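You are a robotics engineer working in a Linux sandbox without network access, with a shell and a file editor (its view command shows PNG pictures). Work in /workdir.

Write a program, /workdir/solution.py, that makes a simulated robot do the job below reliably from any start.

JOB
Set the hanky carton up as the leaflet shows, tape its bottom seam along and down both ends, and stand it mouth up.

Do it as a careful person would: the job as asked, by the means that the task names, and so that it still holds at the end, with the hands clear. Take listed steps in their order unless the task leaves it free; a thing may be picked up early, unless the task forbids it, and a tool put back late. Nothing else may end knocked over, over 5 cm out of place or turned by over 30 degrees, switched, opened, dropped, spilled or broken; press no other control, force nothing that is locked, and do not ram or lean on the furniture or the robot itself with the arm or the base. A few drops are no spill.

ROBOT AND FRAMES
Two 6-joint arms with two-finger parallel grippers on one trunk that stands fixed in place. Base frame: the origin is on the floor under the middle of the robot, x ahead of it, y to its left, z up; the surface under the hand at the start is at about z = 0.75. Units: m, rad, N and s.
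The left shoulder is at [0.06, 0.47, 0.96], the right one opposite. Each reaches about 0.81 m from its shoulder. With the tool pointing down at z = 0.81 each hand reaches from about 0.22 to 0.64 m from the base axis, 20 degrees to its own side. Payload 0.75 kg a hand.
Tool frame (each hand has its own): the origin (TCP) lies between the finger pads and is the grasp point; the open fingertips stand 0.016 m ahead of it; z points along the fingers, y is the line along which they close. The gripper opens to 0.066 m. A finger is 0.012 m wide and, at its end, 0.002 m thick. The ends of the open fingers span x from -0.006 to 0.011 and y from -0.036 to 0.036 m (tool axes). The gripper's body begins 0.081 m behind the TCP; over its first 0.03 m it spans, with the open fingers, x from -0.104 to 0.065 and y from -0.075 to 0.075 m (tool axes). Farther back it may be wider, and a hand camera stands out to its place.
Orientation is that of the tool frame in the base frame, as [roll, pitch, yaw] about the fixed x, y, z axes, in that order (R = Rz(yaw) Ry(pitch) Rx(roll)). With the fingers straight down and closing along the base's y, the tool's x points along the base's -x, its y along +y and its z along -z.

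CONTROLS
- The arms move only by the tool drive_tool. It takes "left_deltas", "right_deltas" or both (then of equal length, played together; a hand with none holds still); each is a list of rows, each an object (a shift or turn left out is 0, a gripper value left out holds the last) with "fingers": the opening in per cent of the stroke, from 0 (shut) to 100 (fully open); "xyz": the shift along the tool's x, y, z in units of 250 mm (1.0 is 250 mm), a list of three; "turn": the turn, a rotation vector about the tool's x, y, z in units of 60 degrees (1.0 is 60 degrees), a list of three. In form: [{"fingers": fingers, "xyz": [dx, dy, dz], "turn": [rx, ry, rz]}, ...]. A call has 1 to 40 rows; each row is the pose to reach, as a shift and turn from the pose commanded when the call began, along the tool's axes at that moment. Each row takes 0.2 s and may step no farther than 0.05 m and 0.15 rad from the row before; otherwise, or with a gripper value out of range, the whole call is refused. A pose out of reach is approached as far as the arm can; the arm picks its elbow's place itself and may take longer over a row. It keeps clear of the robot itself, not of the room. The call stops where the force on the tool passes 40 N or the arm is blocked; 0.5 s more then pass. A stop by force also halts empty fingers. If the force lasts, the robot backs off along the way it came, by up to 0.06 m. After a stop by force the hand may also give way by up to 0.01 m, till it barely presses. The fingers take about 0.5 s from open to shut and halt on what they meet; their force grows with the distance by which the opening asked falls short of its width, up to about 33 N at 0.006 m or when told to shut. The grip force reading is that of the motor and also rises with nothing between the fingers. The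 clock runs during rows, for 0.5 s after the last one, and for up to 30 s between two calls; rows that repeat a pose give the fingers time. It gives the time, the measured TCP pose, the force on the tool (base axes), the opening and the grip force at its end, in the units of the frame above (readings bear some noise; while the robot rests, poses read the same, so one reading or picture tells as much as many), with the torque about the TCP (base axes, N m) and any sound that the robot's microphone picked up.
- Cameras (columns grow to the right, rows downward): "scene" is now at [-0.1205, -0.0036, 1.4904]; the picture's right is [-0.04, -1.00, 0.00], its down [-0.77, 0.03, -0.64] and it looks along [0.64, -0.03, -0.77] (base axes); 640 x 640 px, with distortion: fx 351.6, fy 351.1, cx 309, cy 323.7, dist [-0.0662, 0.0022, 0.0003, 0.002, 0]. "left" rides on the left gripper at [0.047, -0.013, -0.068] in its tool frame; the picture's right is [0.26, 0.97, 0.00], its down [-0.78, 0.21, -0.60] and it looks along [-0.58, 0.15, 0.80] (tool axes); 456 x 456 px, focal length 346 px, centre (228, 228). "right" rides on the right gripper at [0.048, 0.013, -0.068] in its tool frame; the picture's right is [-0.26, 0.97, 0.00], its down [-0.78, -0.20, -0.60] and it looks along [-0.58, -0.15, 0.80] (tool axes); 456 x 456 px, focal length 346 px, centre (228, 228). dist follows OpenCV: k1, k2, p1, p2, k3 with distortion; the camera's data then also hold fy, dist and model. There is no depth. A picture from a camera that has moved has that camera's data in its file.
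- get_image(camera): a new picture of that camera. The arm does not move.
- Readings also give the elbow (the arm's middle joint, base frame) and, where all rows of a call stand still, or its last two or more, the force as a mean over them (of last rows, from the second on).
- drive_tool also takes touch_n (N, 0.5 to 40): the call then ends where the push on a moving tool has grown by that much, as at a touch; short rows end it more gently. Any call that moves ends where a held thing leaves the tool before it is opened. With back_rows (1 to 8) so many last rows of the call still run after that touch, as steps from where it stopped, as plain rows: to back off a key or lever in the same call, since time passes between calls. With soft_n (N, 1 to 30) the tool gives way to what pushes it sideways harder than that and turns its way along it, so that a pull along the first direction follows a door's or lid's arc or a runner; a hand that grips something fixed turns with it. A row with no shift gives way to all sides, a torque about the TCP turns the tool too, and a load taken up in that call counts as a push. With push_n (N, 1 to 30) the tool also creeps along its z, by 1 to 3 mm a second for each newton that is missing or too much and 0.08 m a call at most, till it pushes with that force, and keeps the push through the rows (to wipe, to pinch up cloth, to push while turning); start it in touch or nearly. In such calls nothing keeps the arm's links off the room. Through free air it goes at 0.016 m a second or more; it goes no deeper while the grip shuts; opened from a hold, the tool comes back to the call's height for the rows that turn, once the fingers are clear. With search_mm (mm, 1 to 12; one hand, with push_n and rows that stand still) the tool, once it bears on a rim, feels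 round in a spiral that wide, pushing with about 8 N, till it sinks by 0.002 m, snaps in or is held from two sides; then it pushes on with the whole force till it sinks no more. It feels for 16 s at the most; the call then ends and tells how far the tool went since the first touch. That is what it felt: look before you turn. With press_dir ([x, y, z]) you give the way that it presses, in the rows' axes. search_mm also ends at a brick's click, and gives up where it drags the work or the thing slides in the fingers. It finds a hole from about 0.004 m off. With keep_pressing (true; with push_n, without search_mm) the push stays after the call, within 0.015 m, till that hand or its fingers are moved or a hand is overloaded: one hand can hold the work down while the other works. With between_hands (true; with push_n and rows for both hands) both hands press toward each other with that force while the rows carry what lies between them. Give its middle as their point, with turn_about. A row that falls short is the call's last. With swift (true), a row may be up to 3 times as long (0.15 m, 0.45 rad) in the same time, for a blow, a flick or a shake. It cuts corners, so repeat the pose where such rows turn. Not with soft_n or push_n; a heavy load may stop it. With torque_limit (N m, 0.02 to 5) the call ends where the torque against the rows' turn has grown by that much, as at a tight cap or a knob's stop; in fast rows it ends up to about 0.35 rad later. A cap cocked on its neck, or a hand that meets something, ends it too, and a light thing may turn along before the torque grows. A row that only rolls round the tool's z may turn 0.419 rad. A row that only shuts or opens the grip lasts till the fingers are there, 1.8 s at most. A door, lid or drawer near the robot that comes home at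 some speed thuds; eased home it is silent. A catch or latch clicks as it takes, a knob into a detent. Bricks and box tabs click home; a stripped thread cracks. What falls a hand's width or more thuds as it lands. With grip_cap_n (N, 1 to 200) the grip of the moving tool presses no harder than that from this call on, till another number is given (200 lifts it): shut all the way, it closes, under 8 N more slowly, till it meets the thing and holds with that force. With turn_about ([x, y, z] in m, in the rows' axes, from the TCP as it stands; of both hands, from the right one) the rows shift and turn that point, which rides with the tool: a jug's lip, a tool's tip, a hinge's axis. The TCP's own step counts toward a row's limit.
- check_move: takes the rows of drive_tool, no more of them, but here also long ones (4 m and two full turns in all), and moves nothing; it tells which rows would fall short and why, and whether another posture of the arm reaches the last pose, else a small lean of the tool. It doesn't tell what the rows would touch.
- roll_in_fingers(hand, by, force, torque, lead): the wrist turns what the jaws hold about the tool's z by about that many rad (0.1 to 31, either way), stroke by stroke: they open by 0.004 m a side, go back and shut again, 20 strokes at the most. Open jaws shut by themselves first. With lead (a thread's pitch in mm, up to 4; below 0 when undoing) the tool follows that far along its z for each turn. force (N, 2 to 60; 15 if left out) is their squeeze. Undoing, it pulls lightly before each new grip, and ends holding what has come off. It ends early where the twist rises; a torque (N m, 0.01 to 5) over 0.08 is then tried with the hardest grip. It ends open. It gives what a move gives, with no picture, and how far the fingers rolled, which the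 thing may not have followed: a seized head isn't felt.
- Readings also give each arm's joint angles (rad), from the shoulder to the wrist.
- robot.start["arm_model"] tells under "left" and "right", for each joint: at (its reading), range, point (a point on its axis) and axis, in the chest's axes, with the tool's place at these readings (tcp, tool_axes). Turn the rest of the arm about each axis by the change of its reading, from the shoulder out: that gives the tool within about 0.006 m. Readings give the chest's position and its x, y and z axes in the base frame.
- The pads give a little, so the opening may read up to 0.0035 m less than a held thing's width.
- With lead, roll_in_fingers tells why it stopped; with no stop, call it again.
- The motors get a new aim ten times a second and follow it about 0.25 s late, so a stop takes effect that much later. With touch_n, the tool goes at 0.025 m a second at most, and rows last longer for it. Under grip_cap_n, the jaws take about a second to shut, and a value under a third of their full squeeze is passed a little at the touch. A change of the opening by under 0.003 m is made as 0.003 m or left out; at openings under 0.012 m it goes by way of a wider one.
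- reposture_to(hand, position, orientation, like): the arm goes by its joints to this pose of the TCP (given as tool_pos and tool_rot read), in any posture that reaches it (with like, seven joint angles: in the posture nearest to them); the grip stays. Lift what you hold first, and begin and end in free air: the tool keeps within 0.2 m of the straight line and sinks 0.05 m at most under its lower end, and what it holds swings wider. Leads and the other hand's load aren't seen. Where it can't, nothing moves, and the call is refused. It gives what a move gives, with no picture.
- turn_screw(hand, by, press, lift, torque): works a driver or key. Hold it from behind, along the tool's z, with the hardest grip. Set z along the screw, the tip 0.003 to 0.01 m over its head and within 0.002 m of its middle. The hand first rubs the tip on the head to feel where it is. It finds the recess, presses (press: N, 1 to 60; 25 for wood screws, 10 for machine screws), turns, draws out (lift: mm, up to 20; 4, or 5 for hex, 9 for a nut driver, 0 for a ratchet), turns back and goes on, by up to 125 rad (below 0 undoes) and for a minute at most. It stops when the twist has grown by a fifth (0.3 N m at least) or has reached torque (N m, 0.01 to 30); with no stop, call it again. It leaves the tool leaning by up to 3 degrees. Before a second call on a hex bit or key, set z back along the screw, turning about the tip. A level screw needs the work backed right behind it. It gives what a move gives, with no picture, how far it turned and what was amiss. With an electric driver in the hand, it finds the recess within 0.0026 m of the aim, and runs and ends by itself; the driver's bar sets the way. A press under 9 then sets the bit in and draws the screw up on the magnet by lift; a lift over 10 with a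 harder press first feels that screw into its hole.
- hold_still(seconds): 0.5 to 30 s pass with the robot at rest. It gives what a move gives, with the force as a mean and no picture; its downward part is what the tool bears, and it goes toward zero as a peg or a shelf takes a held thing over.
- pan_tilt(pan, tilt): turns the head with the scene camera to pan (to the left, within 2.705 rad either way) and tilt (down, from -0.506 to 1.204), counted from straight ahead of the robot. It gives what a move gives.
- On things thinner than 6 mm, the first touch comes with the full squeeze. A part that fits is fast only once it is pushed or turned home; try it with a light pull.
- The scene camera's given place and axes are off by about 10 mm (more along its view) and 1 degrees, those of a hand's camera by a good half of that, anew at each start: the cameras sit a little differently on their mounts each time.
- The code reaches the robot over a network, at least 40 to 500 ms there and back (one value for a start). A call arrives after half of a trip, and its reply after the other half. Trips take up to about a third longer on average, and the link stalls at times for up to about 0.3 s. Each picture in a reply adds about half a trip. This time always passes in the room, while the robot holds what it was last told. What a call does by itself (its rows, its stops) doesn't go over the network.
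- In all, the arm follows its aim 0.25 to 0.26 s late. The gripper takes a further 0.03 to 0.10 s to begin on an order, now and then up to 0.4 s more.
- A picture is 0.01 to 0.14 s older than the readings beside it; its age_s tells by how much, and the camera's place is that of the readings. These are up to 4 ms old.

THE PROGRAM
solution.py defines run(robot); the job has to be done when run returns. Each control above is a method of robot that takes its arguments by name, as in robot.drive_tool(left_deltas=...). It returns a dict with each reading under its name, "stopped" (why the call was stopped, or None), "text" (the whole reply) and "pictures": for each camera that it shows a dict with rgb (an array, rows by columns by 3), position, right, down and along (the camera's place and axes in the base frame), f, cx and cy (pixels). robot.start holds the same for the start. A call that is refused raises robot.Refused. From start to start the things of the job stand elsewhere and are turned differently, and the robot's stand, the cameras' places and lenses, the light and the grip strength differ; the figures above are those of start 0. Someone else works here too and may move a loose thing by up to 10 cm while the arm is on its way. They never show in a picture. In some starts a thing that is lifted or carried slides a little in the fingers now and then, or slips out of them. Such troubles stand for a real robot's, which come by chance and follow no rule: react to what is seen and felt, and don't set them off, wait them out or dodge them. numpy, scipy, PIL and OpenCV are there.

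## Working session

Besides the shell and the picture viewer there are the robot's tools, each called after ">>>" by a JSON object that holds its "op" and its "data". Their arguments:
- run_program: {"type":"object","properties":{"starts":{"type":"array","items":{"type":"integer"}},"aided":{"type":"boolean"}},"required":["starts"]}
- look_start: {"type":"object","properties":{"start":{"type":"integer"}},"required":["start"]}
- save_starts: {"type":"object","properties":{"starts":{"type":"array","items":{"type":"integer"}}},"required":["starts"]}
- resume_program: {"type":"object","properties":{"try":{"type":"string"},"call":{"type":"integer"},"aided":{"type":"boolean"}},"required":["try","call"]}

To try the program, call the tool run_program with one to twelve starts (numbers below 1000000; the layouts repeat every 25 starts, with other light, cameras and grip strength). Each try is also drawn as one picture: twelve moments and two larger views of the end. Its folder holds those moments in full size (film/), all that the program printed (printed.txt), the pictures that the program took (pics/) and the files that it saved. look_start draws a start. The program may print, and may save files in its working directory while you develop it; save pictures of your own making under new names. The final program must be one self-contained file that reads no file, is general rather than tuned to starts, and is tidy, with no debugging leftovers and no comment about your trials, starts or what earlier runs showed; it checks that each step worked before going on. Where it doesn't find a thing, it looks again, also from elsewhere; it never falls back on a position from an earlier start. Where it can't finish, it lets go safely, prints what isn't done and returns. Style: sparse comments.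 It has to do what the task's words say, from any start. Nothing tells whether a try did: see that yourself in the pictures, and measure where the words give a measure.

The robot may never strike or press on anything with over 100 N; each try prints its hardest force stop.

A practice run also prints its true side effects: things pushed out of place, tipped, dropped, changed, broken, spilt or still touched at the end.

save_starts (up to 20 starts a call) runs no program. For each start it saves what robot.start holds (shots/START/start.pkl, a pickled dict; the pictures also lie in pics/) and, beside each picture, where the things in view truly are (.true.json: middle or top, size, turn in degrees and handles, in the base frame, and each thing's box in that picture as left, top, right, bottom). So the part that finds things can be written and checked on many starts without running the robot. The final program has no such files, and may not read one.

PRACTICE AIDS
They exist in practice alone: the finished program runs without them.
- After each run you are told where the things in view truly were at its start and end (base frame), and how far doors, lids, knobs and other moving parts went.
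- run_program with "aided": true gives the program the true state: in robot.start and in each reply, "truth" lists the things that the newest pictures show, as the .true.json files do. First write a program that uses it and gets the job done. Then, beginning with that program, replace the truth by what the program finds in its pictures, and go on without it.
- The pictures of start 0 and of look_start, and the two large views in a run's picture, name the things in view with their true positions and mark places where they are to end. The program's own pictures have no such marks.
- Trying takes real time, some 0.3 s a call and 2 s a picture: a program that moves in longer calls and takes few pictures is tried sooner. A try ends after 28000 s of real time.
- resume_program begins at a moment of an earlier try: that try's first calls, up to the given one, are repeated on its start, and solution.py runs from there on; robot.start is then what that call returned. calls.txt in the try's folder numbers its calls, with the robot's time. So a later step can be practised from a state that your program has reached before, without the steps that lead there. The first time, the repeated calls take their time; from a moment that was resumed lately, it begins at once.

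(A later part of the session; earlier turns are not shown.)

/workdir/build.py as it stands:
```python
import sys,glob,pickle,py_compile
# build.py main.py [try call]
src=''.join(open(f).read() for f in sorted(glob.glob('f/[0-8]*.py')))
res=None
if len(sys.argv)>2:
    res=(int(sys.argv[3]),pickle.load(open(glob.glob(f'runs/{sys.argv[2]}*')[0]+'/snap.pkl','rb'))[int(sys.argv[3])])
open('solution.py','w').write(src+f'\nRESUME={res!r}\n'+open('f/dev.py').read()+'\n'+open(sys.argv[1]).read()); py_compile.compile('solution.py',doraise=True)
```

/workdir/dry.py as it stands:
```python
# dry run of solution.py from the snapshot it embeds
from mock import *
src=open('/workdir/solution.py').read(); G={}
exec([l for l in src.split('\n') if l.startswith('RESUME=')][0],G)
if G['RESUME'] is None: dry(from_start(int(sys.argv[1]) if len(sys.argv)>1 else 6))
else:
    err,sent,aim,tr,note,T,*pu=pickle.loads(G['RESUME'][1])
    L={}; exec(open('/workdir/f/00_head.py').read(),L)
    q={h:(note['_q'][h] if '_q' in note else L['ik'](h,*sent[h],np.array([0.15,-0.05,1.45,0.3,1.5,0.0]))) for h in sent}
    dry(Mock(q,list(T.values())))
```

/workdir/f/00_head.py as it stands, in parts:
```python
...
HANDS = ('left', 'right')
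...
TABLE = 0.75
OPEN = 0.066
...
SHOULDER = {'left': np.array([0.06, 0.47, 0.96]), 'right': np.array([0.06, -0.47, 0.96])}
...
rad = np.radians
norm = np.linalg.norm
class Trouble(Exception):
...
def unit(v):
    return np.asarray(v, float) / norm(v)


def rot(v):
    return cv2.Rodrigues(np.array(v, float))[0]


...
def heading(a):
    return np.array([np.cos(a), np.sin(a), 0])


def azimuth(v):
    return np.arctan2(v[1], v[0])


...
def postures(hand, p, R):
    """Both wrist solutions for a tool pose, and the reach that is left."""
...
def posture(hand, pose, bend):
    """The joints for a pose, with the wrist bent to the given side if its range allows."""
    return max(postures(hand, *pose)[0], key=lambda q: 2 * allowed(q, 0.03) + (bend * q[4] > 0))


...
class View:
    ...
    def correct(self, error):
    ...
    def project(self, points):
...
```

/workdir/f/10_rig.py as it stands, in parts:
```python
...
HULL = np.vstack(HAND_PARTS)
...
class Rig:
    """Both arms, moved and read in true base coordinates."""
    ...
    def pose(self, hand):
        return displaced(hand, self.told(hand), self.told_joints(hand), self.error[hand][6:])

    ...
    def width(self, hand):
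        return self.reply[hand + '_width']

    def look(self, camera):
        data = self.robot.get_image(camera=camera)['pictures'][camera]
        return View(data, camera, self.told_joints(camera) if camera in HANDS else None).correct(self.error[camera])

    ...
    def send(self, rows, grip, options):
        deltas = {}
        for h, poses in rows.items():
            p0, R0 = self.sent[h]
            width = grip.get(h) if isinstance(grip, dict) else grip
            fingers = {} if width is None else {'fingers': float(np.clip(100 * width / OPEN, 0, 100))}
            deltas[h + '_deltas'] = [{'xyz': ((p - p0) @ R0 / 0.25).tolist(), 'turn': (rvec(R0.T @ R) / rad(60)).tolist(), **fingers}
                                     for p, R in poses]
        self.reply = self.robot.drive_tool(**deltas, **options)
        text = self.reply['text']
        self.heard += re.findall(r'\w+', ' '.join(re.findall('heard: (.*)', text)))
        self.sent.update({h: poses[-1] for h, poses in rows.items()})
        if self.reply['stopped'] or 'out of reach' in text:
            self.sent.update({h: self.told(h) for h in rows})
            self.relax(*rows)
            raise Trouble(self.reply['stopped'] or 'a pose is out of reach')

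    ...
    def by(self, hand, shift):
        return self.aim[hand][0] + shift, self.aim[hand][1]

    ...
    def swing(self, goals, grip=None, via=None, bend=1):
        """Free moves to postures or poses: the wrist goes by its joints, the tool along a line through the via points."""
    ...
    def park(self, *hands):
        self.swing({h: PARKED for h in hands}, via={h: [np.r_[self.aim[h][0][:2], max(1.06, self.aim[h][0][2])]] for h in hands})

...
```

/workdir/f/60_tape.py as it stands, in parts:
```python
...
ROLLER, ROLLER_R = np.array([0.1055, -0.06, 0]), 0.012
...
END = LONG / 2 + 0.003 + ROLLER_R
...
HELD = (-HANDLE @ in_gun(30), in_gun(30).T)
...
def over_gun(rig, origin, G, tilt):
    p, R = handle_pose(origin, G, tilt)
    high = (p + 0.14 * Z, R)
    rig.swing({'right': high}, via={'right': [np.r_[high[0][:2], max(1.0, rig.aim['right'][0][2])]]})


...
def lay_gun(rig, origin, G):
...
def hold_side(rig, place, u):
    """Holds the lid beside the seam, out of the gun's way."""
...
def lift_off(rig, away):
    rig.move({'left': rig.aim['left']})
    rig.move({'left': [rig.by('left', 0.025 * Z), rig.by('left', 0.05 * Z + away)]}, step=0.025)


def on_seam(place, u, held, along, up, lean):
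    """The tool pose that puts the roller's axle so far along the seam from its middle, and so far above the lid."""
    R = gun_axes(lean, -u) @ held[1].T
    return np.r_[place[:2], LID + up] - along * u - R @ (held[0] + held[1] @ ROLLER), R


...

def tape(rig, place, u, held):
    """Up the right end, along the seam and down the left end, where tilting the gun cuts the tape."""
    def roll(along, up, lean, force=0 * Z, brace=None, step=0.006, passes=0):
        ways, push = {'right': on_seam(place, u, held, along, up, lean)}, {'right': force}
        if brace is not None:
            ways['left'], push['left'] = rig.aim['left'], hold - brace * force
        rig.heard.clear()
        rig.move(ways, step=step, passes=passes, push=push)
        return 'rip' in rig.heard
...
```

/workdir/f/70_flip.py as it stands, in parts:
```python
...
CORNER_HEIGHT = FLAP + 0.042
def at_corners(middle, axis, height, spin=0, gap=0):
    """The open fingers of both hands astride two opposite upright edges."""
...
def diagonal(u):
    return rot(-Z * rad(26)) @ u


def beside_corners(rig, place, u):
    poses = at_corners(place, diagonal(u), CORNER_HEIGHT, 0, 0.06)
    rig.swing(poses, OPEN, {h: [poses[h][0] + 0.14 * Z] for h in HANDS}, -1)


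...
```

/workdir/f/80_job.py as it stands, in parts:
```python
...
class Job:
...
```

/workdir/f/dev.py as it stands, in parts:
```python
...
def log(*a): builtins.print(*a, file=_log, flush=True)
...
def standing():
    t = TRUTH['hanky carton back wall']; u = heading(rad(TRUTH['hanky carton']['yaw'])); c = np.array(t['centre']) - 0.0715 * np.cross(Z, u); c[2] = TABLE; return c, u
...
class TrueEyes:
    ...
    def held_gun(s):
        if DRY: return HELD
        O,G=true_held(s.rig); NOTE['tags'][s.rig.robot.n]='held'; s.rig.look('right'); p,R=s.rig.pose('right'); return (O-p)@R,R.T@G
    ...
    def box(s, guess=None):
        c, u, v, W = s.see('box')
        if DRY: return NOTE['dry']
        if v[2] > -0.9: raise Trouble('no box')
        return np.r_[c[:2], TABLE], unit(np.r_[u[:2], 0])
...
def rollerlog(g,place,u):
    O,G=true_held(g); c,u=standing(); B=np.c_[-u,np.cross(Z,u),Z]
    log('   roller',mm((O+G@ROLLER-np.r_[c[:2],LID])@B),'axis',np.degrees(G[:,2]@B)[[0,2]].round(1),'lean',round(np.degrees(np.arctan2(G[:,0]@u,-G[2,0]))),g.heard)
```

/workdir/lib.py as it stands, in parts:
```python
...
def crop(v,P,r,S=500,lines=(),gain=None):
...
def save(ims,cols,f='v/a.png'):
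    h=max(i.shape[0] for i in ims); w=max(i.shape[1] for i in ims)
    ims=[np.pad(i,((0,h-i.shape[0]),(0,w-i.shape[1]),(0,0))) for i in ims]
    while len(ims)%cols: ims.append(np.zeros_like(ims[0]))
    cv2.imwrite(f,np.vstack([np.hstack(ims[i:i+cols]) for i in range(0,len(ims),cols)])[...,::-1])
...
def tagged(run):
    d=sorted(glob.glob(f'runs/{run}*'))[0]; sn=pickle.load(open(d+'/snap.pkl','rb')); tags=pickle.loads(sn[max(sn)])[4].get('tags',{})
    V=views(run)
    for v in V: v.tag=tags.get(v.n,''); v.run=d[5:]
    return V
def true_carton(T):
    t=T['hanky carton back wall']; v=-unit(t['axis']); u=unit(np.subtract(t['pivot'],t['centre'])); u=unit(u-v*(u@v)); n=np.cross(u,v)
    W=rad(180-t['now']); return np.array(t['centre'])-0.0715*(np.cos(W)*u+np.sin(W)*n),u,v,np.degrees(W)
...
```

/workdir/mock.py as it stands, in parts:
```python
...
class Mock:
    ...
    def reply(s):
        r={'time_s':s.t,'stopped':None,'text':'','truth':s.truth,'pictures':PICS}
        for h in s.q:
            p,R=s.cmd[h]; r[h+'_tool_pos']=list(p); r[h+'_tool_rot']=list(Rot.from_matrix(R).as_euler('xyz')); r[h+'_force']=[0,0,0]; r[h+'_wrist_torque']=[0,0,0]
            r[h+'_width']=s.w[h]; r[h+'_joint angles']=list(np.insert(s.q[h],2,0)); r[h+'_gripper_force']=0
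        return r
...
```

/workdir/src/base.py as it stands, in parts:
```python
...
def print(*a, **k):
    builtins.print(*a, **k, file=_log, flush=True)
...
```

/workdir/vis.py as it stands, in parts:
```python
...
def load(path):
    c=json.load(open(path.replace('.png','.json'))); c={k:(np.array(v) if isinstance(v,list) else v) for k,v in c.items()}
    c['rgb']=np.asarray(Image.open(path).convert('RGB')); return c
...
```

View /workdir/v/a.png

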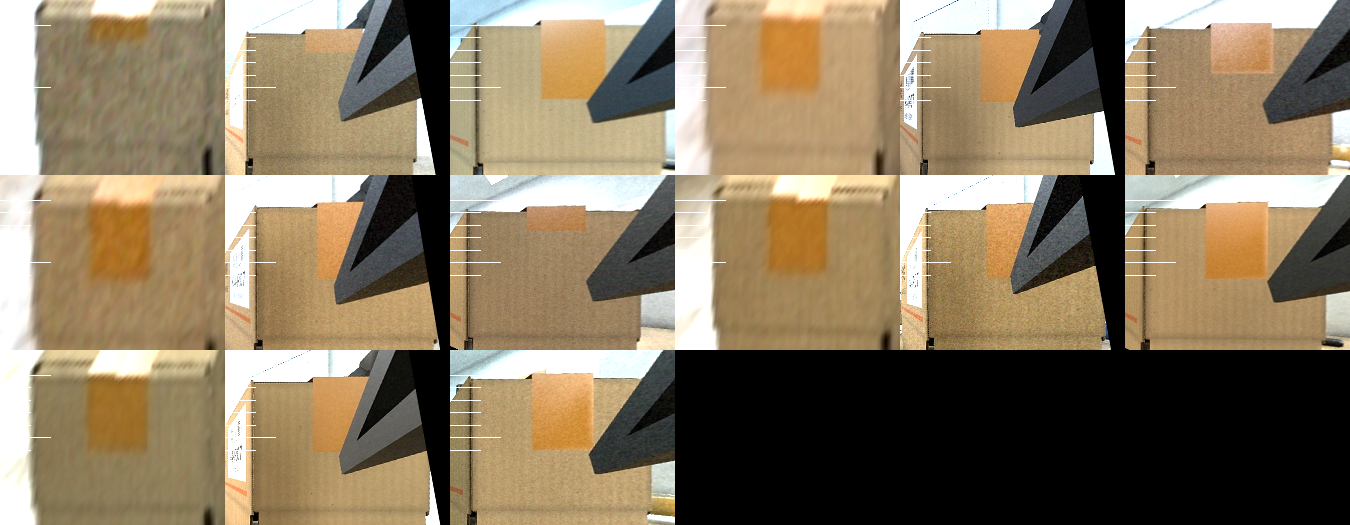

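```bash
cd /workdir; grep -A3 'out of reach' runs/069_start13/log.txt | cut -c1-400; cat > t2.py <<'EOF'
from lib import *
for r in ('069_start13','069_start10','069_start2'):
    rec=pickle.load(open(f'runs/{r}/rec.pkl','rb'))
    k=[i for i,l in enumerate(open(f'runs/{r}/log.txt').read().split('\n')) if l.startswith('-- turn_over')][0]
    n0=int(open(f'runs/{r}/log.txt').read().split('\n')[k+1].split()[0]); print(r)
    for n,rep,sent,hs in rec:
        if n0+13<=n<=n0+19: print(n,*[np.delete(rep[h+'_joint angles'],2).round(2) for h in HANDS])
EOF
python3 t2.py; grep -n -- '-- tape' -A1 runs/069*/log.txt | grep ' m ' | cut -c1-60
```

```text
  !! 231 drive_tool right hand out of reach, approached as far as the arm can: row 17 (row 17: the arm can't take that pose from this posture; short by 0.003 m and 0.052 rad)
ENDED Trouble('a pose is out of reach')
069_start13
226 [ 0.38  0.58  2.05 -1.3  -0.91 -2.54] [ 0.48  0.73  1.69 -1.62 -0.98 -2.32]
227 [ 0.38  0.58  2.06 -1.31 -0.92 -2.55] [ 0.47  0.74  1.69 -1.61 -0.99 -2.32]
228 [ 0.35  0.51  2.11 -1.37 -0.94 -2.52] [ 0.43  0.68  1.74 -1.64 -1.02 -2.3 ]
229 [ 0.27  0.35  2.15 -1.5  -0.96 -2.38] [ 0.37  0.55  1.77 -1.74 -1.08 -2.2 ]
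230 [ 0.18  0.06  2.09 -1.78 -1.08 -1.98] [ 0.3   0.32  1.72 -1.9  -1.21 -1.92]
069_start10
228 [ 0.38  0.57  2.06 -1.31 -0.9  -2.6 ] [ 0.49  0.74  1.68 -1.63 -1.   -2.33]
229 [ 0.38  0.57  2.06 -1.32 -0.9  -2.61] [ 0.49  0.74  1.68 -1.64 -1.   -2.31]
230 [ 0.34  0.5   2.12 -1.38 -0.93 -2.58] [ 0.44  0.69  1.72 -1.68 -1.04 -2.29]
231 [ 0.27  0.34  2.16 -1.51 -0.96 -2.44] [ 0.39  0.56  1.76 -1.77 -1.09 -2.2 ]
232 [ 0.18  0.04  2.11 -1.79 -1.06 -2.04] [ 0.32  0.33  1.71 -1.92 -1.23 -1.92]
233 [ 0.11 -0.06  1.46  0.36  1.52 -0.03] [ 0.16 -0.04  1.44  0.3   1.48  0.  ]
069_start2
250 [ 0.4   0.58  2.06 -1.37 -0.89 -2.57] [ 0.48  0.74  1.68 -1.62 -0.96 -2.3 ]
251 [ 0.4   0.58  2.07 -1.37 -0.88 -2.6 ] [ 0.48  0.74  1.69 -1.6  -0.96 -2.32]
252 [ 0.37  0.52  2.11 -1.45 -0.91 -2.56] [ 0.44  0.68  1.74 -1.65 -1.   -2.3 ]
253 [ 0.29  0.35  2.15 -1.58 -0.94 -2.41] [ 0.38  0.55  1.77 -1.74 -1.05 -2.2 ]
254 [ 0.2   0.06  2.1  -1.85 -1.05 -2.01] [ 0.3   0.33  1.71 -1.9  -1.19 -1.92]
255 [ 0.14 -0.05  1.46  0.3   1.54 -0.01] [ 0.14 -0.04  1.45  0.34  1.52  0.  ]grep: -A1: No such file or directory
```

```bash
cd /workdir; grep -h 'out of reach' runs/*/log.txt | cut -c1-260 | sed 's/.*drive_tool//' | sort | uniq | head -12; for f in runs/069*/log.txt; do echo $f $(grep -A1 -e '-- tape' $f | tail -1 | cut -c1-4); done; grep box /tmp/ev1.txt | cut -c1-100 | head -70
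```

```text
   !! ["left hand out of reach, approached as far as the arm can: row 12 (row 12: the arm can't ta"]
   !! ["left hand out of reach, approached as far as the arm can: row 16 (row 16: the arm can't ta"]
   !! ["left hand out of reach, approached as far as the arm can: row 26 (row 26: the arm can't ta"]
   !! ["right hand out of reach, approached as far as the arm can: row 13 (row 13: the arm can't t"]
   !! ["right hand out of reach, approached as far as the arm can: row 7 (row 7: the arm can't tak"]
   !! ['left hand out of reach, approached as far as the arm can: row 1 (row 1: joint 6 at its end']
   !! ['left hand out of reach, approached as far as the arm can: row 7 (row 7: joint 4 at its end']
   !! ['left hand out of reach, approached as far as the arm can: row 8 (row 8: joint 6 at its end']
   !! ['right hand out of reach, approached as far as the arm can: row 1 (row 1: the arm is stretc']
   !! ['right hand out of reach, approached as far as the arm can: row 15 (row 15: joint 6 at its ']
   !! ['right hand out of reach, approached as far as the arm can: row 2 (row 2: the arm is stretc']
   !! ['right hand out of reach, approached as far as the arm can: row 23 (row 23: joint 5 at its ']
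runs/069_start10/log.txt 160
runs/069_start13/log.txt 159
runs/069_start2/log.txt 182
runs/069_start22/log.txt 196
runs/069_start5/log.txt 187
065_start22 106 box q0.25 c0.95 d[-65.   8.] yaw32.9 W-12 [ -1.  -0. -13.   0.] 6s
065_start22 118 box q0.32 c0.92 d[ 0. -2.] yaw0.2 W-1 [ 2. -0.  2.  2.] 13s
065_start22 134 box q0.32 c0.94 d[ 1. -3.] yaw0.5 W-1 [1. 2. 3. 1.] 16s
065_start22 146 box q0.35 c0.93 d[-1. -2.] yaw1.4 W0 [  1. -49.  93. -47.] 7s
065_start22 156 box q0.38 c0.99 d[-1. -2.] yaw0.6 W0 [ 1.  2.  0. -1.] 6s
065_start5 123 box q0.41 c0.97 d[11. 21.] yaw0.7 W20 [ 0. -3. 92. -0.] 4s
065_start5 135 box q0.35 c0.94 d[ 7. -1.] yaw0.1 W2 [-0.  0.  4.  5.] 6s
065_start5 151 box q0.32 c0.92 d[ 6. -6.] yaw0.8 W-2 [  1. -55.   1.  -0.] 5s
065_start5 162 box q0.34 c0.89 d[ 8. -5.] yaw0.5 W-0 [ -2. -36.   4.   1.] 4s
065_start5 170 box q0.41 c0.98 d[ 3. -3.] yaw-0.1 W-1 [ 1. -3.  2.  5.] 4s
065_start7 107 box q0.35 c0.92 d[13. -9.] yaw0.7 W-1 [-1. -2.  8. -1.] 4s
065_start7 119 box q0.35 c0.96 d[ 2. -9.] yaw0.2 W1 [1. 1. 1. 0.] 5s
065_start7 135 box q0.33 c0.94 d[ 2. -9.] yaw-1.2 W1 [1. 1. 1. 1.] 5s
065_start7 146 box q0.31 c0.88 d[ 2. -9.] yaw-0.2 W-0 [1. 6. 1. 2.] 3s
065_start7 154 box q0.42 c0.99 d[-0. -9.] yaw0.3 W-1 [ 1.  0.  1. -4.] 3s
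065_start7 166 box q0.45 c1.00 d[ 1. -9.] yaw0.0 W-1 [  3. -96.   1. -12.] 4s
065_start7 178 box q0.44 c0.72 d[ 1. -8.] yaw-0.5 W-1 [ -0. -46.  -0.  -9.] 4s
065_start7 231 box q0.43 c1.00 d[ 0. -9.] yaw-0.1 W-1 [-78. -49. -57. -12.] 4s
065_start22 106 box q0.25 c0.95 d[-65.   8.] yaw32.9 W-12 [ -1.  -0. -13.   0.] 4s
065_start22 118 box q0.32 c0.92 d[ 0. -2.] yaw0.2 W-1 [ 2. -0.  2.  2.] 4s
065_start22 134 box q0.32 c0.94 d[ 1. -3.] yaw0.5 W-1 [1. 2. 3. 1.] 4s
065_start22 146 box q0.35 c0.93 d[-1. -2.] yaw1.4 W0 [  1. -49.  93. -47.] 4s
065_start22 156 box q0.38 c0.99 d[-1. -2.] yaw0.6 W0 [ 1.  2.  0. -1.] 4s
059_start17 119 box q0.39 c0.90 d[9. 6.] yaw0.9 W-0 [-1. -3.  5.  1.] 5s
059_start17 131 box q0.33 c0.96 d[-5.  5.] yaw3.0 W1 [ 1. -0.  1.  4.] 4s
059_start17 146 box q0.32 c0.93 d[-5.  4.] yaw0.6 W1 [ 91. -49.   2. -44.] 4s
059_start17 158 box q0.29 c0.84 d[-6.  4.] yaw0.5 W1 [ 92. -83.   1. -78.] 4s
059_start17 167 box q0.43 c1.00 d[-2.  6.] yaw2.1 W-1 [  1.   1.   1. -69.] 5s
059_start17 181 box q0.41 c1.00 d[-2.  6.] yaw2.1 W-2 [  5. -38.   0.  -9.] 5s
059_start17 192 box q0.39 c0.77 d[-2.  6.] yaw2.5 W-1 [ -0. -47. -54.  -7.] 5s
064_start17 182 box q0.41 c1.00 d[-0.  6.] yaw2.2 W-1 [  2. -56.  -9.  -6.] 5s
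064_start17 193 box q0.39 c0.69 d[-1.  6.] yaw1.3 W-2 [ -0. -47. -57.  17.] 4s
064_start17 246 box q0.44 c1.00 d[-2.  7.] yaw2.0 W-2 [-81. -50. -54.  -7.] 3s
067_start5 127 box q0.39 c1.00 d[ 6. -4.] yaw0.5 W0 [ 0.  6.  1. -0.] 4s
067_start5 131 box q0.39 c0.81 d[ 5. -6.] yaw0.4 W-0 [ 0. -3.  1. -0.] 4s
067_start5 143 box q0.36 c0.93 d[ 7. -5.] yaw0.5 W-0 [-2. -0.  1.  0.] 4s
067_start5 159 box q0.37 c0.93 d[ 4. -5.] yaw-0.2 W-0 [  1. -52.   1.   0.] 3s
066_start5 127 box q0.40 c1.00 d[ 6. -4.] yaw0.4 W0 [ 0.  6.  1. -0.] 4s
066_start5 144 box q0.43 c1.00 d[ 5. -6.] yaw0.6 W1 [ 1.  1.  2. -1.] 4s
066_start5 172 box q0.23 c0.93 d[-7. 14.] yaw1.7 W14 [ 1. -4. 82.  5.] 4s
066_start5 181 box q0.46 c0.98 d[ 4. -5.] yaw0.6 W0 [ 1. -1.  1.  2.] 4s
```

```bash
cd /workdir; python3 - <<'EOF'
s=open('f/60_tape.py').read()
a=s.index('def tape(rig')
new='''class Roller:
    """The tape gun's roller on the carton. A stop is a place along the seam, a height and a lean."""

    def __init__(self, rig, place, u, held):
        self.rig, self.seam = rig, (place, u, held)
        self.grip, self.hold, self.felt, self.force = rig.width('right'), rig.push['left'], np.zeros(3), 4

    def move(self, stop, force=0 * Z, brace=None, step=0.006, passes=0):
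        """Gives how often the tape was heard to run: once for about 2 cm."""
        rig, (p, R) = self.rig, on_seam(*self.seam, *stop)
        ways, push = {'right': (p + self.felt, R)}, {'right': force}
        if brace is not None:
            ways['left'], push['left'] = rig.aim['left'], self.hold - brace * force
        rig.heard.clear()
        rig.move(ways, step=step, passes=passes, push=push)
        return rig.heard.count('rip')

    def press(self, stop, normal, follow=0.008, **options):
        """Also shifts later stops to where the card is felt, and presses harder while no tape runs."""
        rig = self.rig
        pulled = self.move(stop, -self.force * normal, **options)
        lag = rig.pose('right')[0] - rig.aim['right'][0]
        if norm(lag) > 0.024:
            raise Trouble('the tape gun left the carton')
        self.gap = -lag @ normal
        self.felt = np.clip(self.felt - np.clip(0.8 * self.gap, -0.3 * follow, follow) * normal, -0.018, 0.018)
        pried = rig.width('right') > self.grip + 0.0006
        self.force = np.clip(self.force + (-1 if pried else 0 if pulled else 0.7), 4, 7.5)
        return pulled

    def run(self, stops, normal, force, **options):
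        self.force, pulls = force, 0
        for stop in stops:
            pulls += self.press(stop, normal, **options)
            if 'snap' in self.rig.heard:
                raise Trouble('the tape parted')
        return pulls


def tape(rig, place, u, held):
    """Up the right end, along the seam and down the left end, where tilting the gun cuts the tape."""
    roller = Roller(rig, place, u, held)
    roller.move((-END - 0.022, -0.042, -48), step=0.02, passes=1)
    roller.move((-END, -0.042, -48), -2 * u, 0.6)
    if not any(roller.press((-END, -0.042 - 0.004 * (k % 2), -48), u, brace=0.6) for k in range(8)):
        raise Trouble('the tape does not stick')
    roller.run([(-END, -0.021, -47)], u, roller.force + 0.5, brace=0.6)
    roller.run([(-END, 0, -44)], u, 4.5, brace=0.6, follow=0)
    roller.move((0.003 - END, 0.009, -38), -2 * u, 0.3)
    roller.move((0.014 - END, 0.016, -30), -u, 0)
    roller.move((0.027 - END, 0.014, -22))
    roller.run([(a, ROLLER_R, lean) for a, lean in ((-0.092, -18), (-0.071, -12), (-0.05, -7))], Z, 4.5, follow=0.003)
    lift_off(rig, 0.13 * np.cross(Z, u) - 0.12 * u)
    roller.felt[:2] /= 2
    roller.run([(a, ROLLER_R, 3 + 200 * a) for a in np.linspace(-0.028, 0.081, 6)], Z, 4.5, follow=0.002)
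    roller.run([(0.101, ROLLER_R, 24)], Z, 4, follow=0)
    roller.move((0.101, ROLLER_R, 32), -1.5 * Z)
    roller.move((0.101, ROLLER_R, 54), -1.5 * Z, step=0.015)
    hold_side(rig, place, u)
    for stop, force in (((END - 0.002, 0.011, 58), 1), ((END + 0.007, 0, 61), 0), ((END + 0.005, -0.011, 64), 0)):
        roller.move(stop, -force * Z)
    for _ in range(4):
        roller.run([(END, -0.011, 64)], -u, 5, step=0.002)
        if roller.gap < 0.003:
            break
    roller.run([(END, up, 64) for up in (-0.025, -0.04, -0.054)], -u, 5.5)
    for lean, roller.force in ((55, 5), (48, 4.5), (42, 4), (36, 4), (31, 4)):
        roller.press((END, -0.054, lean), -u, follow=0.003, step=0.008)
        if 'snap' in rig.heard:
            break
    roller.move((END + 0.03, -0.05, lean))
    roller.move((END + 0.05, 0.01, lean))
    lift_off(rig, 0.04 * Y)
    rig.park('left')
    rig.move({'right': [rig.by('right', 0.03 * Z - 0.04 * Y), rig.by('right', 0.06 * Z - 0.2 * Y)]}, step=0.012)
'''
open('f/60_tape.py','w').write(s[:a]+new)
s=open('f/10_rig.py').read()
s=s.replace('''        if self.reply['stopped'] or 'out of reach' in text:
''','''        short = [int(k) for part in re.findall('as far as the arm can: ([^(]*)', text) for k in re.findall(r'\\d+', part)]
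        if self.reply['stopped'] or len(poses) in short:
''')
open('f/10_rig.py','w').write(s)
EOF
grep -h -o 'as far as the arm can: .*' runs/*/log.txt runs/*/printed.txt | cut -c1-200 | awk 'length($0)>110' | sort | uniq | head -5
cat > m/e.py <<'EOF'
def main(robot):
    g=Rig(robot); j=Job(g); j.home=NOTE['home']; place,u=standing(); 
    tape(g,place,u,j.eyes.held_gun()); g.park('right'); j.eyes.box(); beside_corners2(g,*j.eyes.box()); j.eyes.box()
def beside_corners2(g,place,u):
    poses = at_corners(place, diagonal(u), CORNER_HEIGHT, 0, 0.06)
    g.swing({'left':poses['left']}, OPEN, {h: [poses[h][0] + 0.14 * Z] for h in HANDS}, -1)
EOF
cat > m/e.py <<'EOF'
def main(robot):
    g=Rig(robot); j=Job(g); j.home=NOTE['home']; place,u=standing(); u=unit(u*[1,1,0]); rest=j.home
    tape(g,place,u,j.eyes.held_gun()); over_gun(g,*rest,30); lay_gun(g,*rest); g.park('right'); j.eyes.box(); beside_corners(g,*j.eyes.box())
    for h in HANDS: g.look(h); NOTE['tags'][g.robot.n]='tail'
    j.eyes.box()
EOF
grep -B6 -e '-- tape' runs/069_start22/log.txt | cut -c1-100; python3 build.py m/e.py 069_start22 193 && python3 dry.py | tail
```

```text
as far as the arm can: row 1 (row 1: joint 6 at its end (1 is at the shoulder); short by 0.012 m and 0.052 rad)
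as far as the arm can: row 1 (row 1: joint 6 at its end (1 is at the shoulder); short by 0.025 m and 0.105 rad)
as far as the arm can: row 1 (row 1: joint 6 at its end (1 is at the shoulder); short by 0.027 m and 0.105 rad)
as far as the arm can: row 1 (row 1: joint 6 at its end (1 is at the shoulder); short by 0.031 m and 0.017 rad)
as far as the arm can: row 15 (row 15: joint 5 at its end (1 is at the shoulder); short by 0.008 m and 0.052 rad)
188 287s m r[433 -460 771] e[-3 3 -2] F[-1 0 0] W=88 bB=90 fB=90 lB=91 rB=91 [355 -146 875] -42/90
189 289s g r[433 -462 771] e[-3 1 -2] F[1 -0 -0] w22 W=88 bB=90 fB=90 lB=91 rB=91 [355 -146 875] -42
190 289s see box [403 -93 875] -43 v[-0. -0. -1.] W=88 bB=90 fB=90 lB=91 rB=91 
191 291s m r[435 -459 916] e[-0 4 3] F[1 -0 -7] p0.0 w21.8 T0.24  W=88 [355 -146 875] -42/90
192 297s sw r[615 -283 1098] e[-0 -2 4] F[-5 -0 -6] p0.0 w21.8 T0.20  W=88 [355 -146 875] -42/90
   held: shift [-5 1 -2] rot [-0.7  4.6  0.9]
-- tape
```

```bash
cd /workdir; python3 build.py m/e.py 069_start22 192
```

```text
(no output)
```

>>> {"op": "resume_program", "data": {"try": "069_start22", "call": 192, "aided": true}}

```text
start 22: the program ran to its end; ended at 310 s after 14 calls; force stops 0; side effects: hanky carton back bottom is still touched; hanky carton front bottom is still touched; tape gun is still touched; picture: runs/070_start22/film.png
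truly, at the start (base frame, m): hanky carton middle [0.453, 0.069, 0.751], turned -140.0 degrees; hanky carton left bottom flap middle [0.423, 0.158, 0.757], turned to 0.0 degrees (shut 90.0, open 0.0); hanky carton front bottom flap middle [0.394, 0.138, 0.751], turned to 0.0 degrees (shut 90.0, open 0.0); hanky carton back wall middle [0.346, -0.021, 0.76], turned to 178.0 degrees (shut 90.0, open 0.0); hanky carton back bottom flap middle [0.287, 0.047, 0.76], turned to 0.0 degrees (shut 90.0, open 0.0); hanky carton left wall middle [0.479, 0.092, 0.757], turned to 2.0 degrees (shut 90.0, open 0.0); hanky carton back top flap middle [0.405, -0.09, 0.76], turned to 0.0 degrees (shut 90.0, open 0.0); marker pen middle [0.555, 0.375, 0.759], turned 7.0 degrees; hanky carton left top flap middle [0.536, 0.026, 0.757], turned to 0.0 degrees (shut 90.0, open 0.0); hanky carton front top flap middle [0.511, 0.001, 0.751], turned to 0.0 degrees (shut 90.0, open 0.0); new tape roll middle [0.555, 0.465, 0.774], turned -90.0 degrees; blue tape gun middle [0.452, -0.344, 0.779], turned 17.0 degrees
truly, at the end (base frame, m): hanky carton middle [0.354, -0.146, 0.875], turned -42.0 degrees; hanky carton left bottom flap middle [0.35, -0.047, 0.926], turned to 91.4 degrees (shut 90.0, open 0.0); hanky carton back bottom flap middle [0.429, -0.068, 0.93], turned to 90.2 degrees (shut 90.0, open 0.0); hanky carton front bottom flap middle [0.378, -0.12, 0.93], turned to 90.4 degrees (shut 90.0, open 0.0); blue tape gun middle [0.596, -0.267, 0.947], turned 137.0 degrees; hanky carton left wall middle [0.324, -0.023, 0.875], turned to 88.4 degrees (shut 90.0, open 0.0); hanky carton back wall middle [0.452, -0.042, 0.875], turned to 91.6 degrees (shut 90.0, open 0.0); hanky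 carton left top flap middle [0.324, -0.023, 0.788], turned to 0.0 degrees (shut 90.0, open 0.0); hanky carton front top flap middle [0.355, -0.145, 0.785], turned to 1.4 degrees (shut 90.0, open 0.0); used tissue carton first short base flap middle [0.792, -0.357, 0.818], turned to -8.8 degrees (shut 90.0, open 0.0); flat cup carton first short base flap middle [0.764, -0.371, 0.786], turned to 0.1 degrees (shut 90.0, open 0.0); used tissue carton second long base flap middle [0.789, -0.38, 0.808], turned to -0.0 degrees (shut 90.0, open 0.0); flat biscuit carton first short base flap middle [0.78, -0.37, 0.792], turned to 0.1 degrees (shut 90.0, open 0.0); flat biscuit carton second long base flap middle [0.778, -0.399, 0.789], turned to 0.0 degrees (shut 90.0, open 0.0); flat cup carton second long base flap middle [0.764, -0.406, 0.783], turned to 0.0 degrees (shut 90.0, open 0.0); carton leaflet middle [0.764, 0.018, 0.883], turned -83.0 degrees
truly, parts that move: hanky carton left bottom flap turns from 90 (shut) to 0 (open) degrees: 0 at the start, 0 to 158 on the way, 91.4 at the end; hanky carton front bottom flap turns from 90 (shut) to 0 (open) degrees: 0 at the start, -1 to 90.4 on the way, 90.4 at the end; hanky carton back wall turns from 90 (shut) to 0 (open) degrees: 178 at the start, 45 to 178 on the way, 91.6 at the end; hanky carton back bottom flap turns from 90 (shut) to 0 (open) degrees: 0 at the start, -3.6 to 90.4 on the way, 90.2 at the end; hanky carton left wall turns from 90 (shut) to 0 (open) degrees: 2 at the start, 2 to 135 on the way, 88.4 at the end; hanky carton back top flap turns from 90 (shut) to 0 (open) degrees: 0 at the start, -4.2 to 3.3 on the way, 0.4 at the end; hanky carton left top flap turns from 90 (shut) to 0 (open) degrees: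 0 at the start, 0 to 0 on the way, 0 at the end; hanky carton front top flap turns from 90 (shut) to 0 (open) degrees: 0 at the start, 0 to 9.9 on the way, 1.4 at the end
```

```bash
cd /workdir; cat > TL <<'EOF'
#!/bin/bash
for d in /workdir/runs/$1*; do echo == $d; awk '/^-- tape/{on=1} /^-- lay_gun/{if(on)exit} on' $d/log.txt | grep -v '^  !!.*rip$' | sed 's/ l\[[^F]*F[^]]*\]//; s/ [0-9]*s / /; s/ m r/ /; s/W=[0-9]* //; s/ 875\] .*/]/' | cut -c1-125 | head -${2:-60}; done
EOF
chmod +x TL; ./TL 070; cat runs/070*/printed.txt | tail
```

```text
== /workdir/runs/070_start22
-- tape
197 [628 -290 989] e[-0 1 3] F[-2 0 -4] p0.0 w21.8 T0.11  [355 -146]
198 [612 -276 981] e[0 0 -5] F[8 -2 -6] p2.0 w21.8 T0.33 rip [355 -146]
199 [611 -277 983] e[-1 -0 -3] F[8 -2 -5] p4.0 w21.8 T0.49  [355 -146]
200 [610 -277 983] e[-1 -1 1] F[4 -2 -5] p4.7 w21.8 T0.55  [355 -146]
201 [611 -277 984] e[-1 -1 -3] F[6 -2 -6] p5.4 w21.8 T0.57  [355 -146]
202 [611 -276 985] e[-1 0 3] F[4 -4 -5] p6.1 w21.8 T0.63  [355 -146]
203 [611 -276 985] e[-0 -0 -1] F[5 -4 -5] p6.8 w21.8 T0.57  [354 -146]
204 [611 -275 985] e[-0 0 3] F[5 -5 -4] p7.5 w21.8 T0.65  [354 -146]
205 [610 -275 985] e[-0 -0 -1] F[7 -3 -5] p7.5 w21.8 T0.73  [354 -146]
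206 [611 -275 985] e[0 0 2] F[8 -4 -4] p7.5 w21.8 T0.55  [354 -146]
ENDED Trouble('the tape does not stick')
```

```bash
cd /workdir; cat > t2.py <<'EOF'
from lib import *
c=[]
for r in ('069_start2','069_start5','069_start22','069_start10','069_start13','065_start7','065_start1'):
    V=tagged(r); t=[v for v in V if v.tag=='gun'][0].T['blue tape gun']; G=rot(Z*rad(t['yaw'])); O=np.array(t['centre'])+G@[0.035,0.0095,0]
    err=pickle.loads(pickle.load(open(f'runs/{r}/snap.pkl','rb'))[40])[0]
    for w in V[:16]:
        w.correct(err[w.name]); P=O+G@ROLLER; uv=w.project(P); d=norm(w.p-P)
        if 70<uv.min() and uv.max()<386 and uv[1]<300: c.append((d,r,w,O,G))
c.sort(key=lambda k:k[0]); print([(round(k[0],2),k[1],k[2].n) for k in c[:8]])
ims=[]
for d,r,w,O,G in c[:6]:
    a=np.arange(0,2*np.pi+.1,0.3); L=[O+(ROLLER+np.c_[0.012*np.cos(a),0.012*np.sin(a),0*a+z])@G.T for z in (-.024,.024)]
    ims.append(crop(w,O+G@(ROLLER*0.8),0.08*346/d,450,L))
save(ims,3)
EOF
python3 t2.py
```

```text
[(np.float64(0.45), '065_start7', 10), (np.float64(0.67), '065_start7', 18), (np.float64(0.69), '069_start22', 6), (np.float64(0.78), '069_start2', 6), (np.float64(0.79), '069_start5', 6), (np.float64(0.81), '065_start7', 24), (np.float64(0.85), '069_start22', 24), (np.float64(0.94), '069_start5', 24)]
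```

View /workdir/v/a.png

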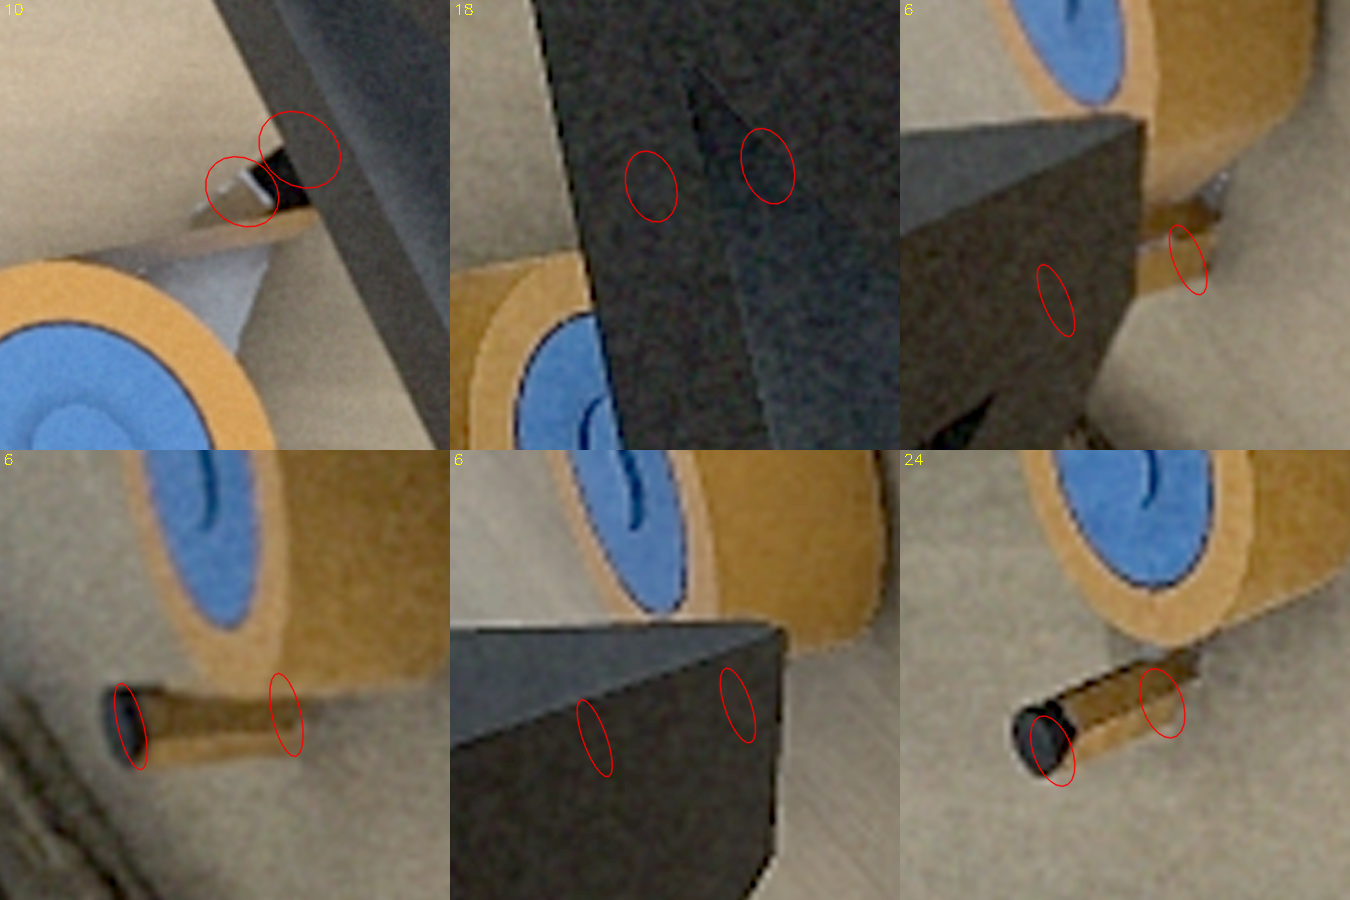

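```bash
cd /workdir; cat > t2.py <<'EOF'
from lib import *
for x in (0.40,0.41,0.45,0.47):
    place=np.array([x,-0.085,TABLE]); u=heading(azimuth(place-SHOULDER['right'])-rad(87))
    for droop in (0,12):
      for lean in (-48,-56,-62):
        held=(HELD[0],HELD[1]@rot(Z*rad(0))@rot(Y*rad(droop)))
        p,R=on_seam(place,u,held,-END-0.022,-0.046,lean); qs,left=postures('right',p,R); q=posture('right',(p,R),1)
        print(x,droop,lean,p.round(3),q.round(2),round(left,3),'minz',(p+HULL@R.T)[:,2].min().round(3),'maxx',(p+HULL@R.T)[:,0].max().round(3))
EOF
python3 t2.py
```

```text
0.4 0 -48 [ 0.64  -0.268  0.985] [ 0.04  0.73  1.15  1.32  1.19 -0.87] 0.068 minz 0.942 maxx 0.721
0.4 0 -56 [ 0.649 -0.275  0.961] [ 0.01  0.84  1.07  1.37  1.26 -0.8 ] 0.057 minz 0.91 maxx 0.739
0.4 0 -62 [ 0.654 -0.279  0.943] [ 0.    0.92  1.01  1.41  1.3  -0.74] 0.049 minz 0.886 maxx 0.749
0.4 12 -48 [ 0.648 -0.254  0.983] [ 0.07  0.92  0.72  1.11  1.41 -0.59] 0.021 minz 0.947 maxx 0.75
0.4 12 -56 [ 0.657 -0.261  0.96 ] [ 0.04  1.07  0.55  1.19  1.49 -0.49] 0.009 minz 0.918 maxx 0.767
0.4 12 -62 [ 0.662 -0.265  0.942] [ 0.03  1.23  0.35  1.25  1.55 -0.37] 0.002 minz 0.892 maxx 0.777
0.41 0 -48 [ 0.647 -0.271  0.985] [ 0.03  0.75  1.12  1.31  1.19 -0.85] 0.063 minz 0.942 maxx 0.727
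0.41 0 -56 [ 0.656 -0.279  0.961] [ 0.01  0.86  1.03  1.37  1.25 -0.78] 0.052 minz 0.91 maxx 0.744
0.41 0 -62 [ 0.662 -0.283  0.943] [-0.01  0.94  0.97  1.41  1.3  -0.72] 0.045 minz 0.886 maxx 0.754
0.41 12 -48 [ 0.655 -0.257  0.983] [ 0.06  0.96  0.66  1.11  1.41 -0.56] 0.016 minz 0.947 maxx 0.757
0.41 12 -56 [ 0.664 -0.265  0.96 ] [ 0.03  1.13  0.45  1.19  1.5  -0.44] 0.005 minz 0.918 maxx 0.774
0.41 12 -62 [ 0.67  -0.269  0.942] [ 0.02  1.3   0.2   1.25  1.56 -0.3 ] -0.003 minz 0.892 maxx 0.784
0.45 0 -48 [ 0.677 -0.283  0.985] [ 0.02  0.83  0.96  1.29  1.17 -0.77] 0.044 minz 0.942 maxx 0.751
0.45 0 -56 [ 0.685 -0.292  0.961] [-0.01  0.94  0.86  1.35  1.24 -0.69] 0.033 minz 0.91 maxx 0.768
0.45 0 -62 [ 0.69  -0.296  0.943] [-0.02  1.03  0.79  1.39  1.28 -0.62] 0.026 minz 0.886 maxx 0.777
0.45 12 -48 [ 0.686 -0.27   0.983] [ 0.04  1.19  0.2   1.08  1.49 -0.34] -0.004 minz 0.947 maxx 0.783
0.45 12 -56 [ 0.694 -0.278  0.96 ] [ 0.01  1.25  0.2   1.18  1.51 -0.31] -0.015 minz 0.918 maxx 0.799
0.45 12 -62 [ 0.699 -0.283  0.942] [-0.    1.3   0.2   1.25  1.53 -0.29] -0.022 minz 0.892 maxx 0.808
0.47 0 -48 [ 0.691 -0.289  0.985] [ 0.01  0.88  0.86  1.27  1.17 -0.71] 0.033 minz 0.942 maxx 0.764
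0.47 0 -56 [ 0.7   -0.297  0.961] [-0.02  1.    0.75  1.33  1.23 -0.62] 0.023 minz 0.91 maxx 0.78
0.47 0 -62 [ 0.705 -0.302  0.943] [-0.03  1.09  0.66  1.38  1.28 -0.55] 0.016 minz 0.886 maxx 0.789
0.47 12 -48 [ 0.701 -0.276  0.983] [ 0.03  1.19  0.2   1.08  1.47 -0.33] -0.014 minz 0.947 maxx 0.796
0.47 12 -56 [ 0.71  -0.284  0.96 ] [ 0.    1.25  0.2   1.17  1.5  -0.31] -0.025 minz 0.918 maxx 0.812
0.47 12 -62 [ 0.714 -0.289  0.942] [-0.01  1.3   0.2   1.25  1.52 -0.28] -0.032 minz 0.892 maxx 0.821
```

```bash
cd /workdir; cat > m/e.py <<'EOF'
def main(robot):
    g=Rig(robot); j=Job(g); j.home=NOTE['home']; c,u,_,_=true_carton(); place=np.r_[c[:2],TABLE]; u=unit(u*[1,1,0]); rest=j.home
    held=j.eyes.held_gun(); r=Roller(g,place,u,held)
    r.move((-END - 0.02, -0.04, -48), step=0.02, passes=1)
    n=r.move((-END, -0.04, -48), -2 * u, 0.6)
    for k,(lean,f) in enumerate(((-48,4),(-48,4.7),(-52,4.7),(-56,4.7),(-56,6),(-44,6),(-48,7))):
        rollerlog(g,place,u); g.look('right')
        if n: break
        r.force=f; n=r.press((-END,-0.04,lean),u,brace=0.6,follow=0)
EOF
python3 build.py m/e.py 069_start22 192
```

```text
(no output)
```

>>> {"op": "resume_program", "data": {"try": "069_start22", "call": 192, "aided": true}}

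```text
start 22: the program ran to its end; ended at 304 s after 11 calls; force stops 0; side effects: hanky carton back bottom is still touched; hanky carton front bottom is still touched; tape gun is still touched; picture: runs/071_start22/film.png
truly, at the start (base frame, m): hanky carton middle [0.453, 0.069, 0.751], turned -140.0 degrees; hanky carton left bottom flap middle [0.423, 0.158, 0.757], turned to 0.0 degrees (shut 90.0, open 0.0); hanky carton front bottom flap middle [0.394, 0.138, 0.751], turned to 0.0 degrees (shut 90.0, open 0.0); hanky carton back wall middle [0.346, -0.021, 0.76], turned to 178.0 degrees (shut 90.0, open 0.0); hanky carton back bottom flap middle [0.287, 0.047, 0.76], turned to 0.0 degrees (shut 90.0, open 0.0); hanky carton left wall middle [0.479, 0.092, 0.757], turned to 2.0 degrees (shut 90.0, open 0.0); hanky carton back top flap middle [0.405, -0.09, 0.76], turned to 0.0 degrees (shut 90.0, open 0.0); marker pen middle [0.555, 0.375, 0.759], turned 7.0 degrees; hanky carton left top flap middle [0.536, 0.026, 0.757], turned to 0.0 degrees (shut 90.0, open 0.0); hanky carton front top flap middle [0.511, 0.001, 0.751], turned to 0.0 degrees (shut 90.0, open 0.0); new tape roll middle [0.555, 0.465, 0.774], turned -90.0 degrees; blue tape gun middle [0.452, -0.344, 0.779], turned 17.0 degrees
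truly, at the end (base frame, m): hanky carton middle [0.355, -0.146, 0.875], turned -42.0 degrees; hanky carton left bottom flap middle [0.35, -0.047, 0.926], turned to 91.4 degrees (shut 90.0, open 0.0); hanky carton back bottom flap middle [0.429, -0.068, 0.93], turned to 90.4 degrees (shut 90.0, open 0.0); hanky carton front bottom flap middle [0.378, -0.12, 0.93], turned to 90.4 degrees (shut 90.0, open 0.0); blue tape gun middle [0.594, -0.271, 0.946], turned 138.0 degrees; hanky carton left wall middle [0.324, -0.023, 0.875], turned to 88.4 degrees (shut 90.0, open 0.0); hanky carton right bottom flap middle [0.457, -0.141, 0.926], turned to 90.9 degrees (shut 90.0, open 0.0); hanky carton right wall middle [0.483, -0.165, 0.875], turned to 88.4 degrees (shut 90.0, open 0.0); hanky carton left top flap middle [0.324, -0.023, 0.788], turned to 0.0 degrees (shut 90.0, open 0.0); hanky carton front top flap middle [0.355, -0.145, 0.785], turned to 1.4 degrees (shut 90.0, open 0.0); used tissue carton first short base flap middle [0.792, -0.357, 0.818], turned to -8.8 degrees (shut 90.0, open 0.0); flat cup carton first short base flap middle [0.764, -0.371, 0.786], turned to 0.1 degrees (shut 90.0, open 0.0); used tissue carton second long base flap middle [0.789, -0.38, 0.808], turned to -0.0 degrees (shut 90.0, open 0.0); flat biscuit carton first short base flap middle [0.78, -0.37, 0.792], turned to 0.1 degrees (shut 90.0, open 0.0); flat cup carton second long base flap middle [0.764, -0.406, 0.783], turned to 0.0 degrees (shut 90.0, open 0.0); flat biscuit carton second long base flap middle [0.778, -0.399, 0.789], turned to 0.0 degrees (shut 90.0, open 0.0)
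truly, parts that move: hanky carton left bottom flap turns from 90 (shut) to 0 (open) degrees: 0 at the start, 0 to 91.4 on the way, 91.4 at the end; hanky carton front bottom flap turns from 90 (shut) to 0 (open) degrees: 0 at the start, 0 to 90.4 on the way, 90.4 at the end; hanky carton back wall turns from 90 (shut) to 0 (open) degrees: 178 at the start, 178 to 178 on the way, 178 at the end; hanky carton back bottom flap turns from 90 (shut) to 0 (open) degrees: 0 at the start, 0 to 90.4 on the way, 90.4 at the end; hanky carton left wall turns from 90 (shut) to 0 (open) degrees: 2 at the start, 2 to 88.4 on the way, 88.4 at the end; hanky carton back top flap turns from 90 (shut) to 0 (open) degrees: 0 at the start, 0 to 0 on the way, 0 at the end; hanky carton left top flap turns from 90 (shut) to 0 (open) degrees: 0 at the start, 0 to 0 on the way, 0 at the end; hanky carton front top flap turns from 90 (shut) to 0 (open) degrees: 0 at the start, 0 to 1.4 on the way, 1.4 at the end
```

```bash
cd /workdir; sed 's/ l\[[^F]*F[^]]*\]//' runs/071*/log.txt | cut -c1-130
```

```text
193 see gun [577 -264 1058] 136.0 91
   held: shift [-7 0 -3] rot [0.6 0.7 1.1]
197 301s m r[619 -289 986] e[-2 1 -0] F[-4 1 -4] p0.0 w21.8 T0.21  W=88 [355 -146 875] -42/90
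198 302s m r[608 -279 983] e[2 -2 -4] F[8 -2 -6] p2.0 w21.8 T0.38  W=88 [355 -146 875] -42/90
   held: shift [-6 1 -3] rot [-1.1 -0.2  0.9]
   roller [-119 -5 -44] axis [-0.9 -1. ] lean -48 []
201 304s m r[607 -279 983] e[1 -2 -3] F[6 -2 -8] p4.0 w21.8 T0.55 rip W=88 [355 -146 875] -42/90
   held: shift [-6 1 -3] rot [-1.3 -0.   1.6]
   roller [-120 -6 -45] axis [-1. -1.] lean -48 ['rip']
```

```bash
cd /workdir; grep held runs/070*/log.txt; cat > m/e.py <<'EOF'
def main(robot):
    g=Rig(robot); j=Job(g); j.home=NOTE['home']; c,u,_,_=true_carton(); place=np.r_[c[:2],TABLE]; u=unit(u*[1,1,0]); rest=j.home
    held=j.eyes.held_gun(); r=Roller(g,place,u,held); wall=place+END*u
    def yaw(a): w=rot(Z*rad(a))@u; r.seam=(wall-END*w,w,held)
    yaw(-9)
    r.move((-END - 0.02, -0.04, -48), step=0.02, passes=1)
    n=r.move((-END, -0.04, -48), -2 * u, 0.6)
    for a in (-9,-7,-5,-3,-1,1):
        if n: break
        yaw(a); log('yaw',a); r.force=4.5; n=r.press((-END,-0.04,-48),u,brace=0.6)
        rollerlog(g,place,u)
EOF
python3 build.py m/e.py 069_start22 192
```

```text
   held: shift [-5 1 -2] rot [-0.7  4.6  0.9]
```

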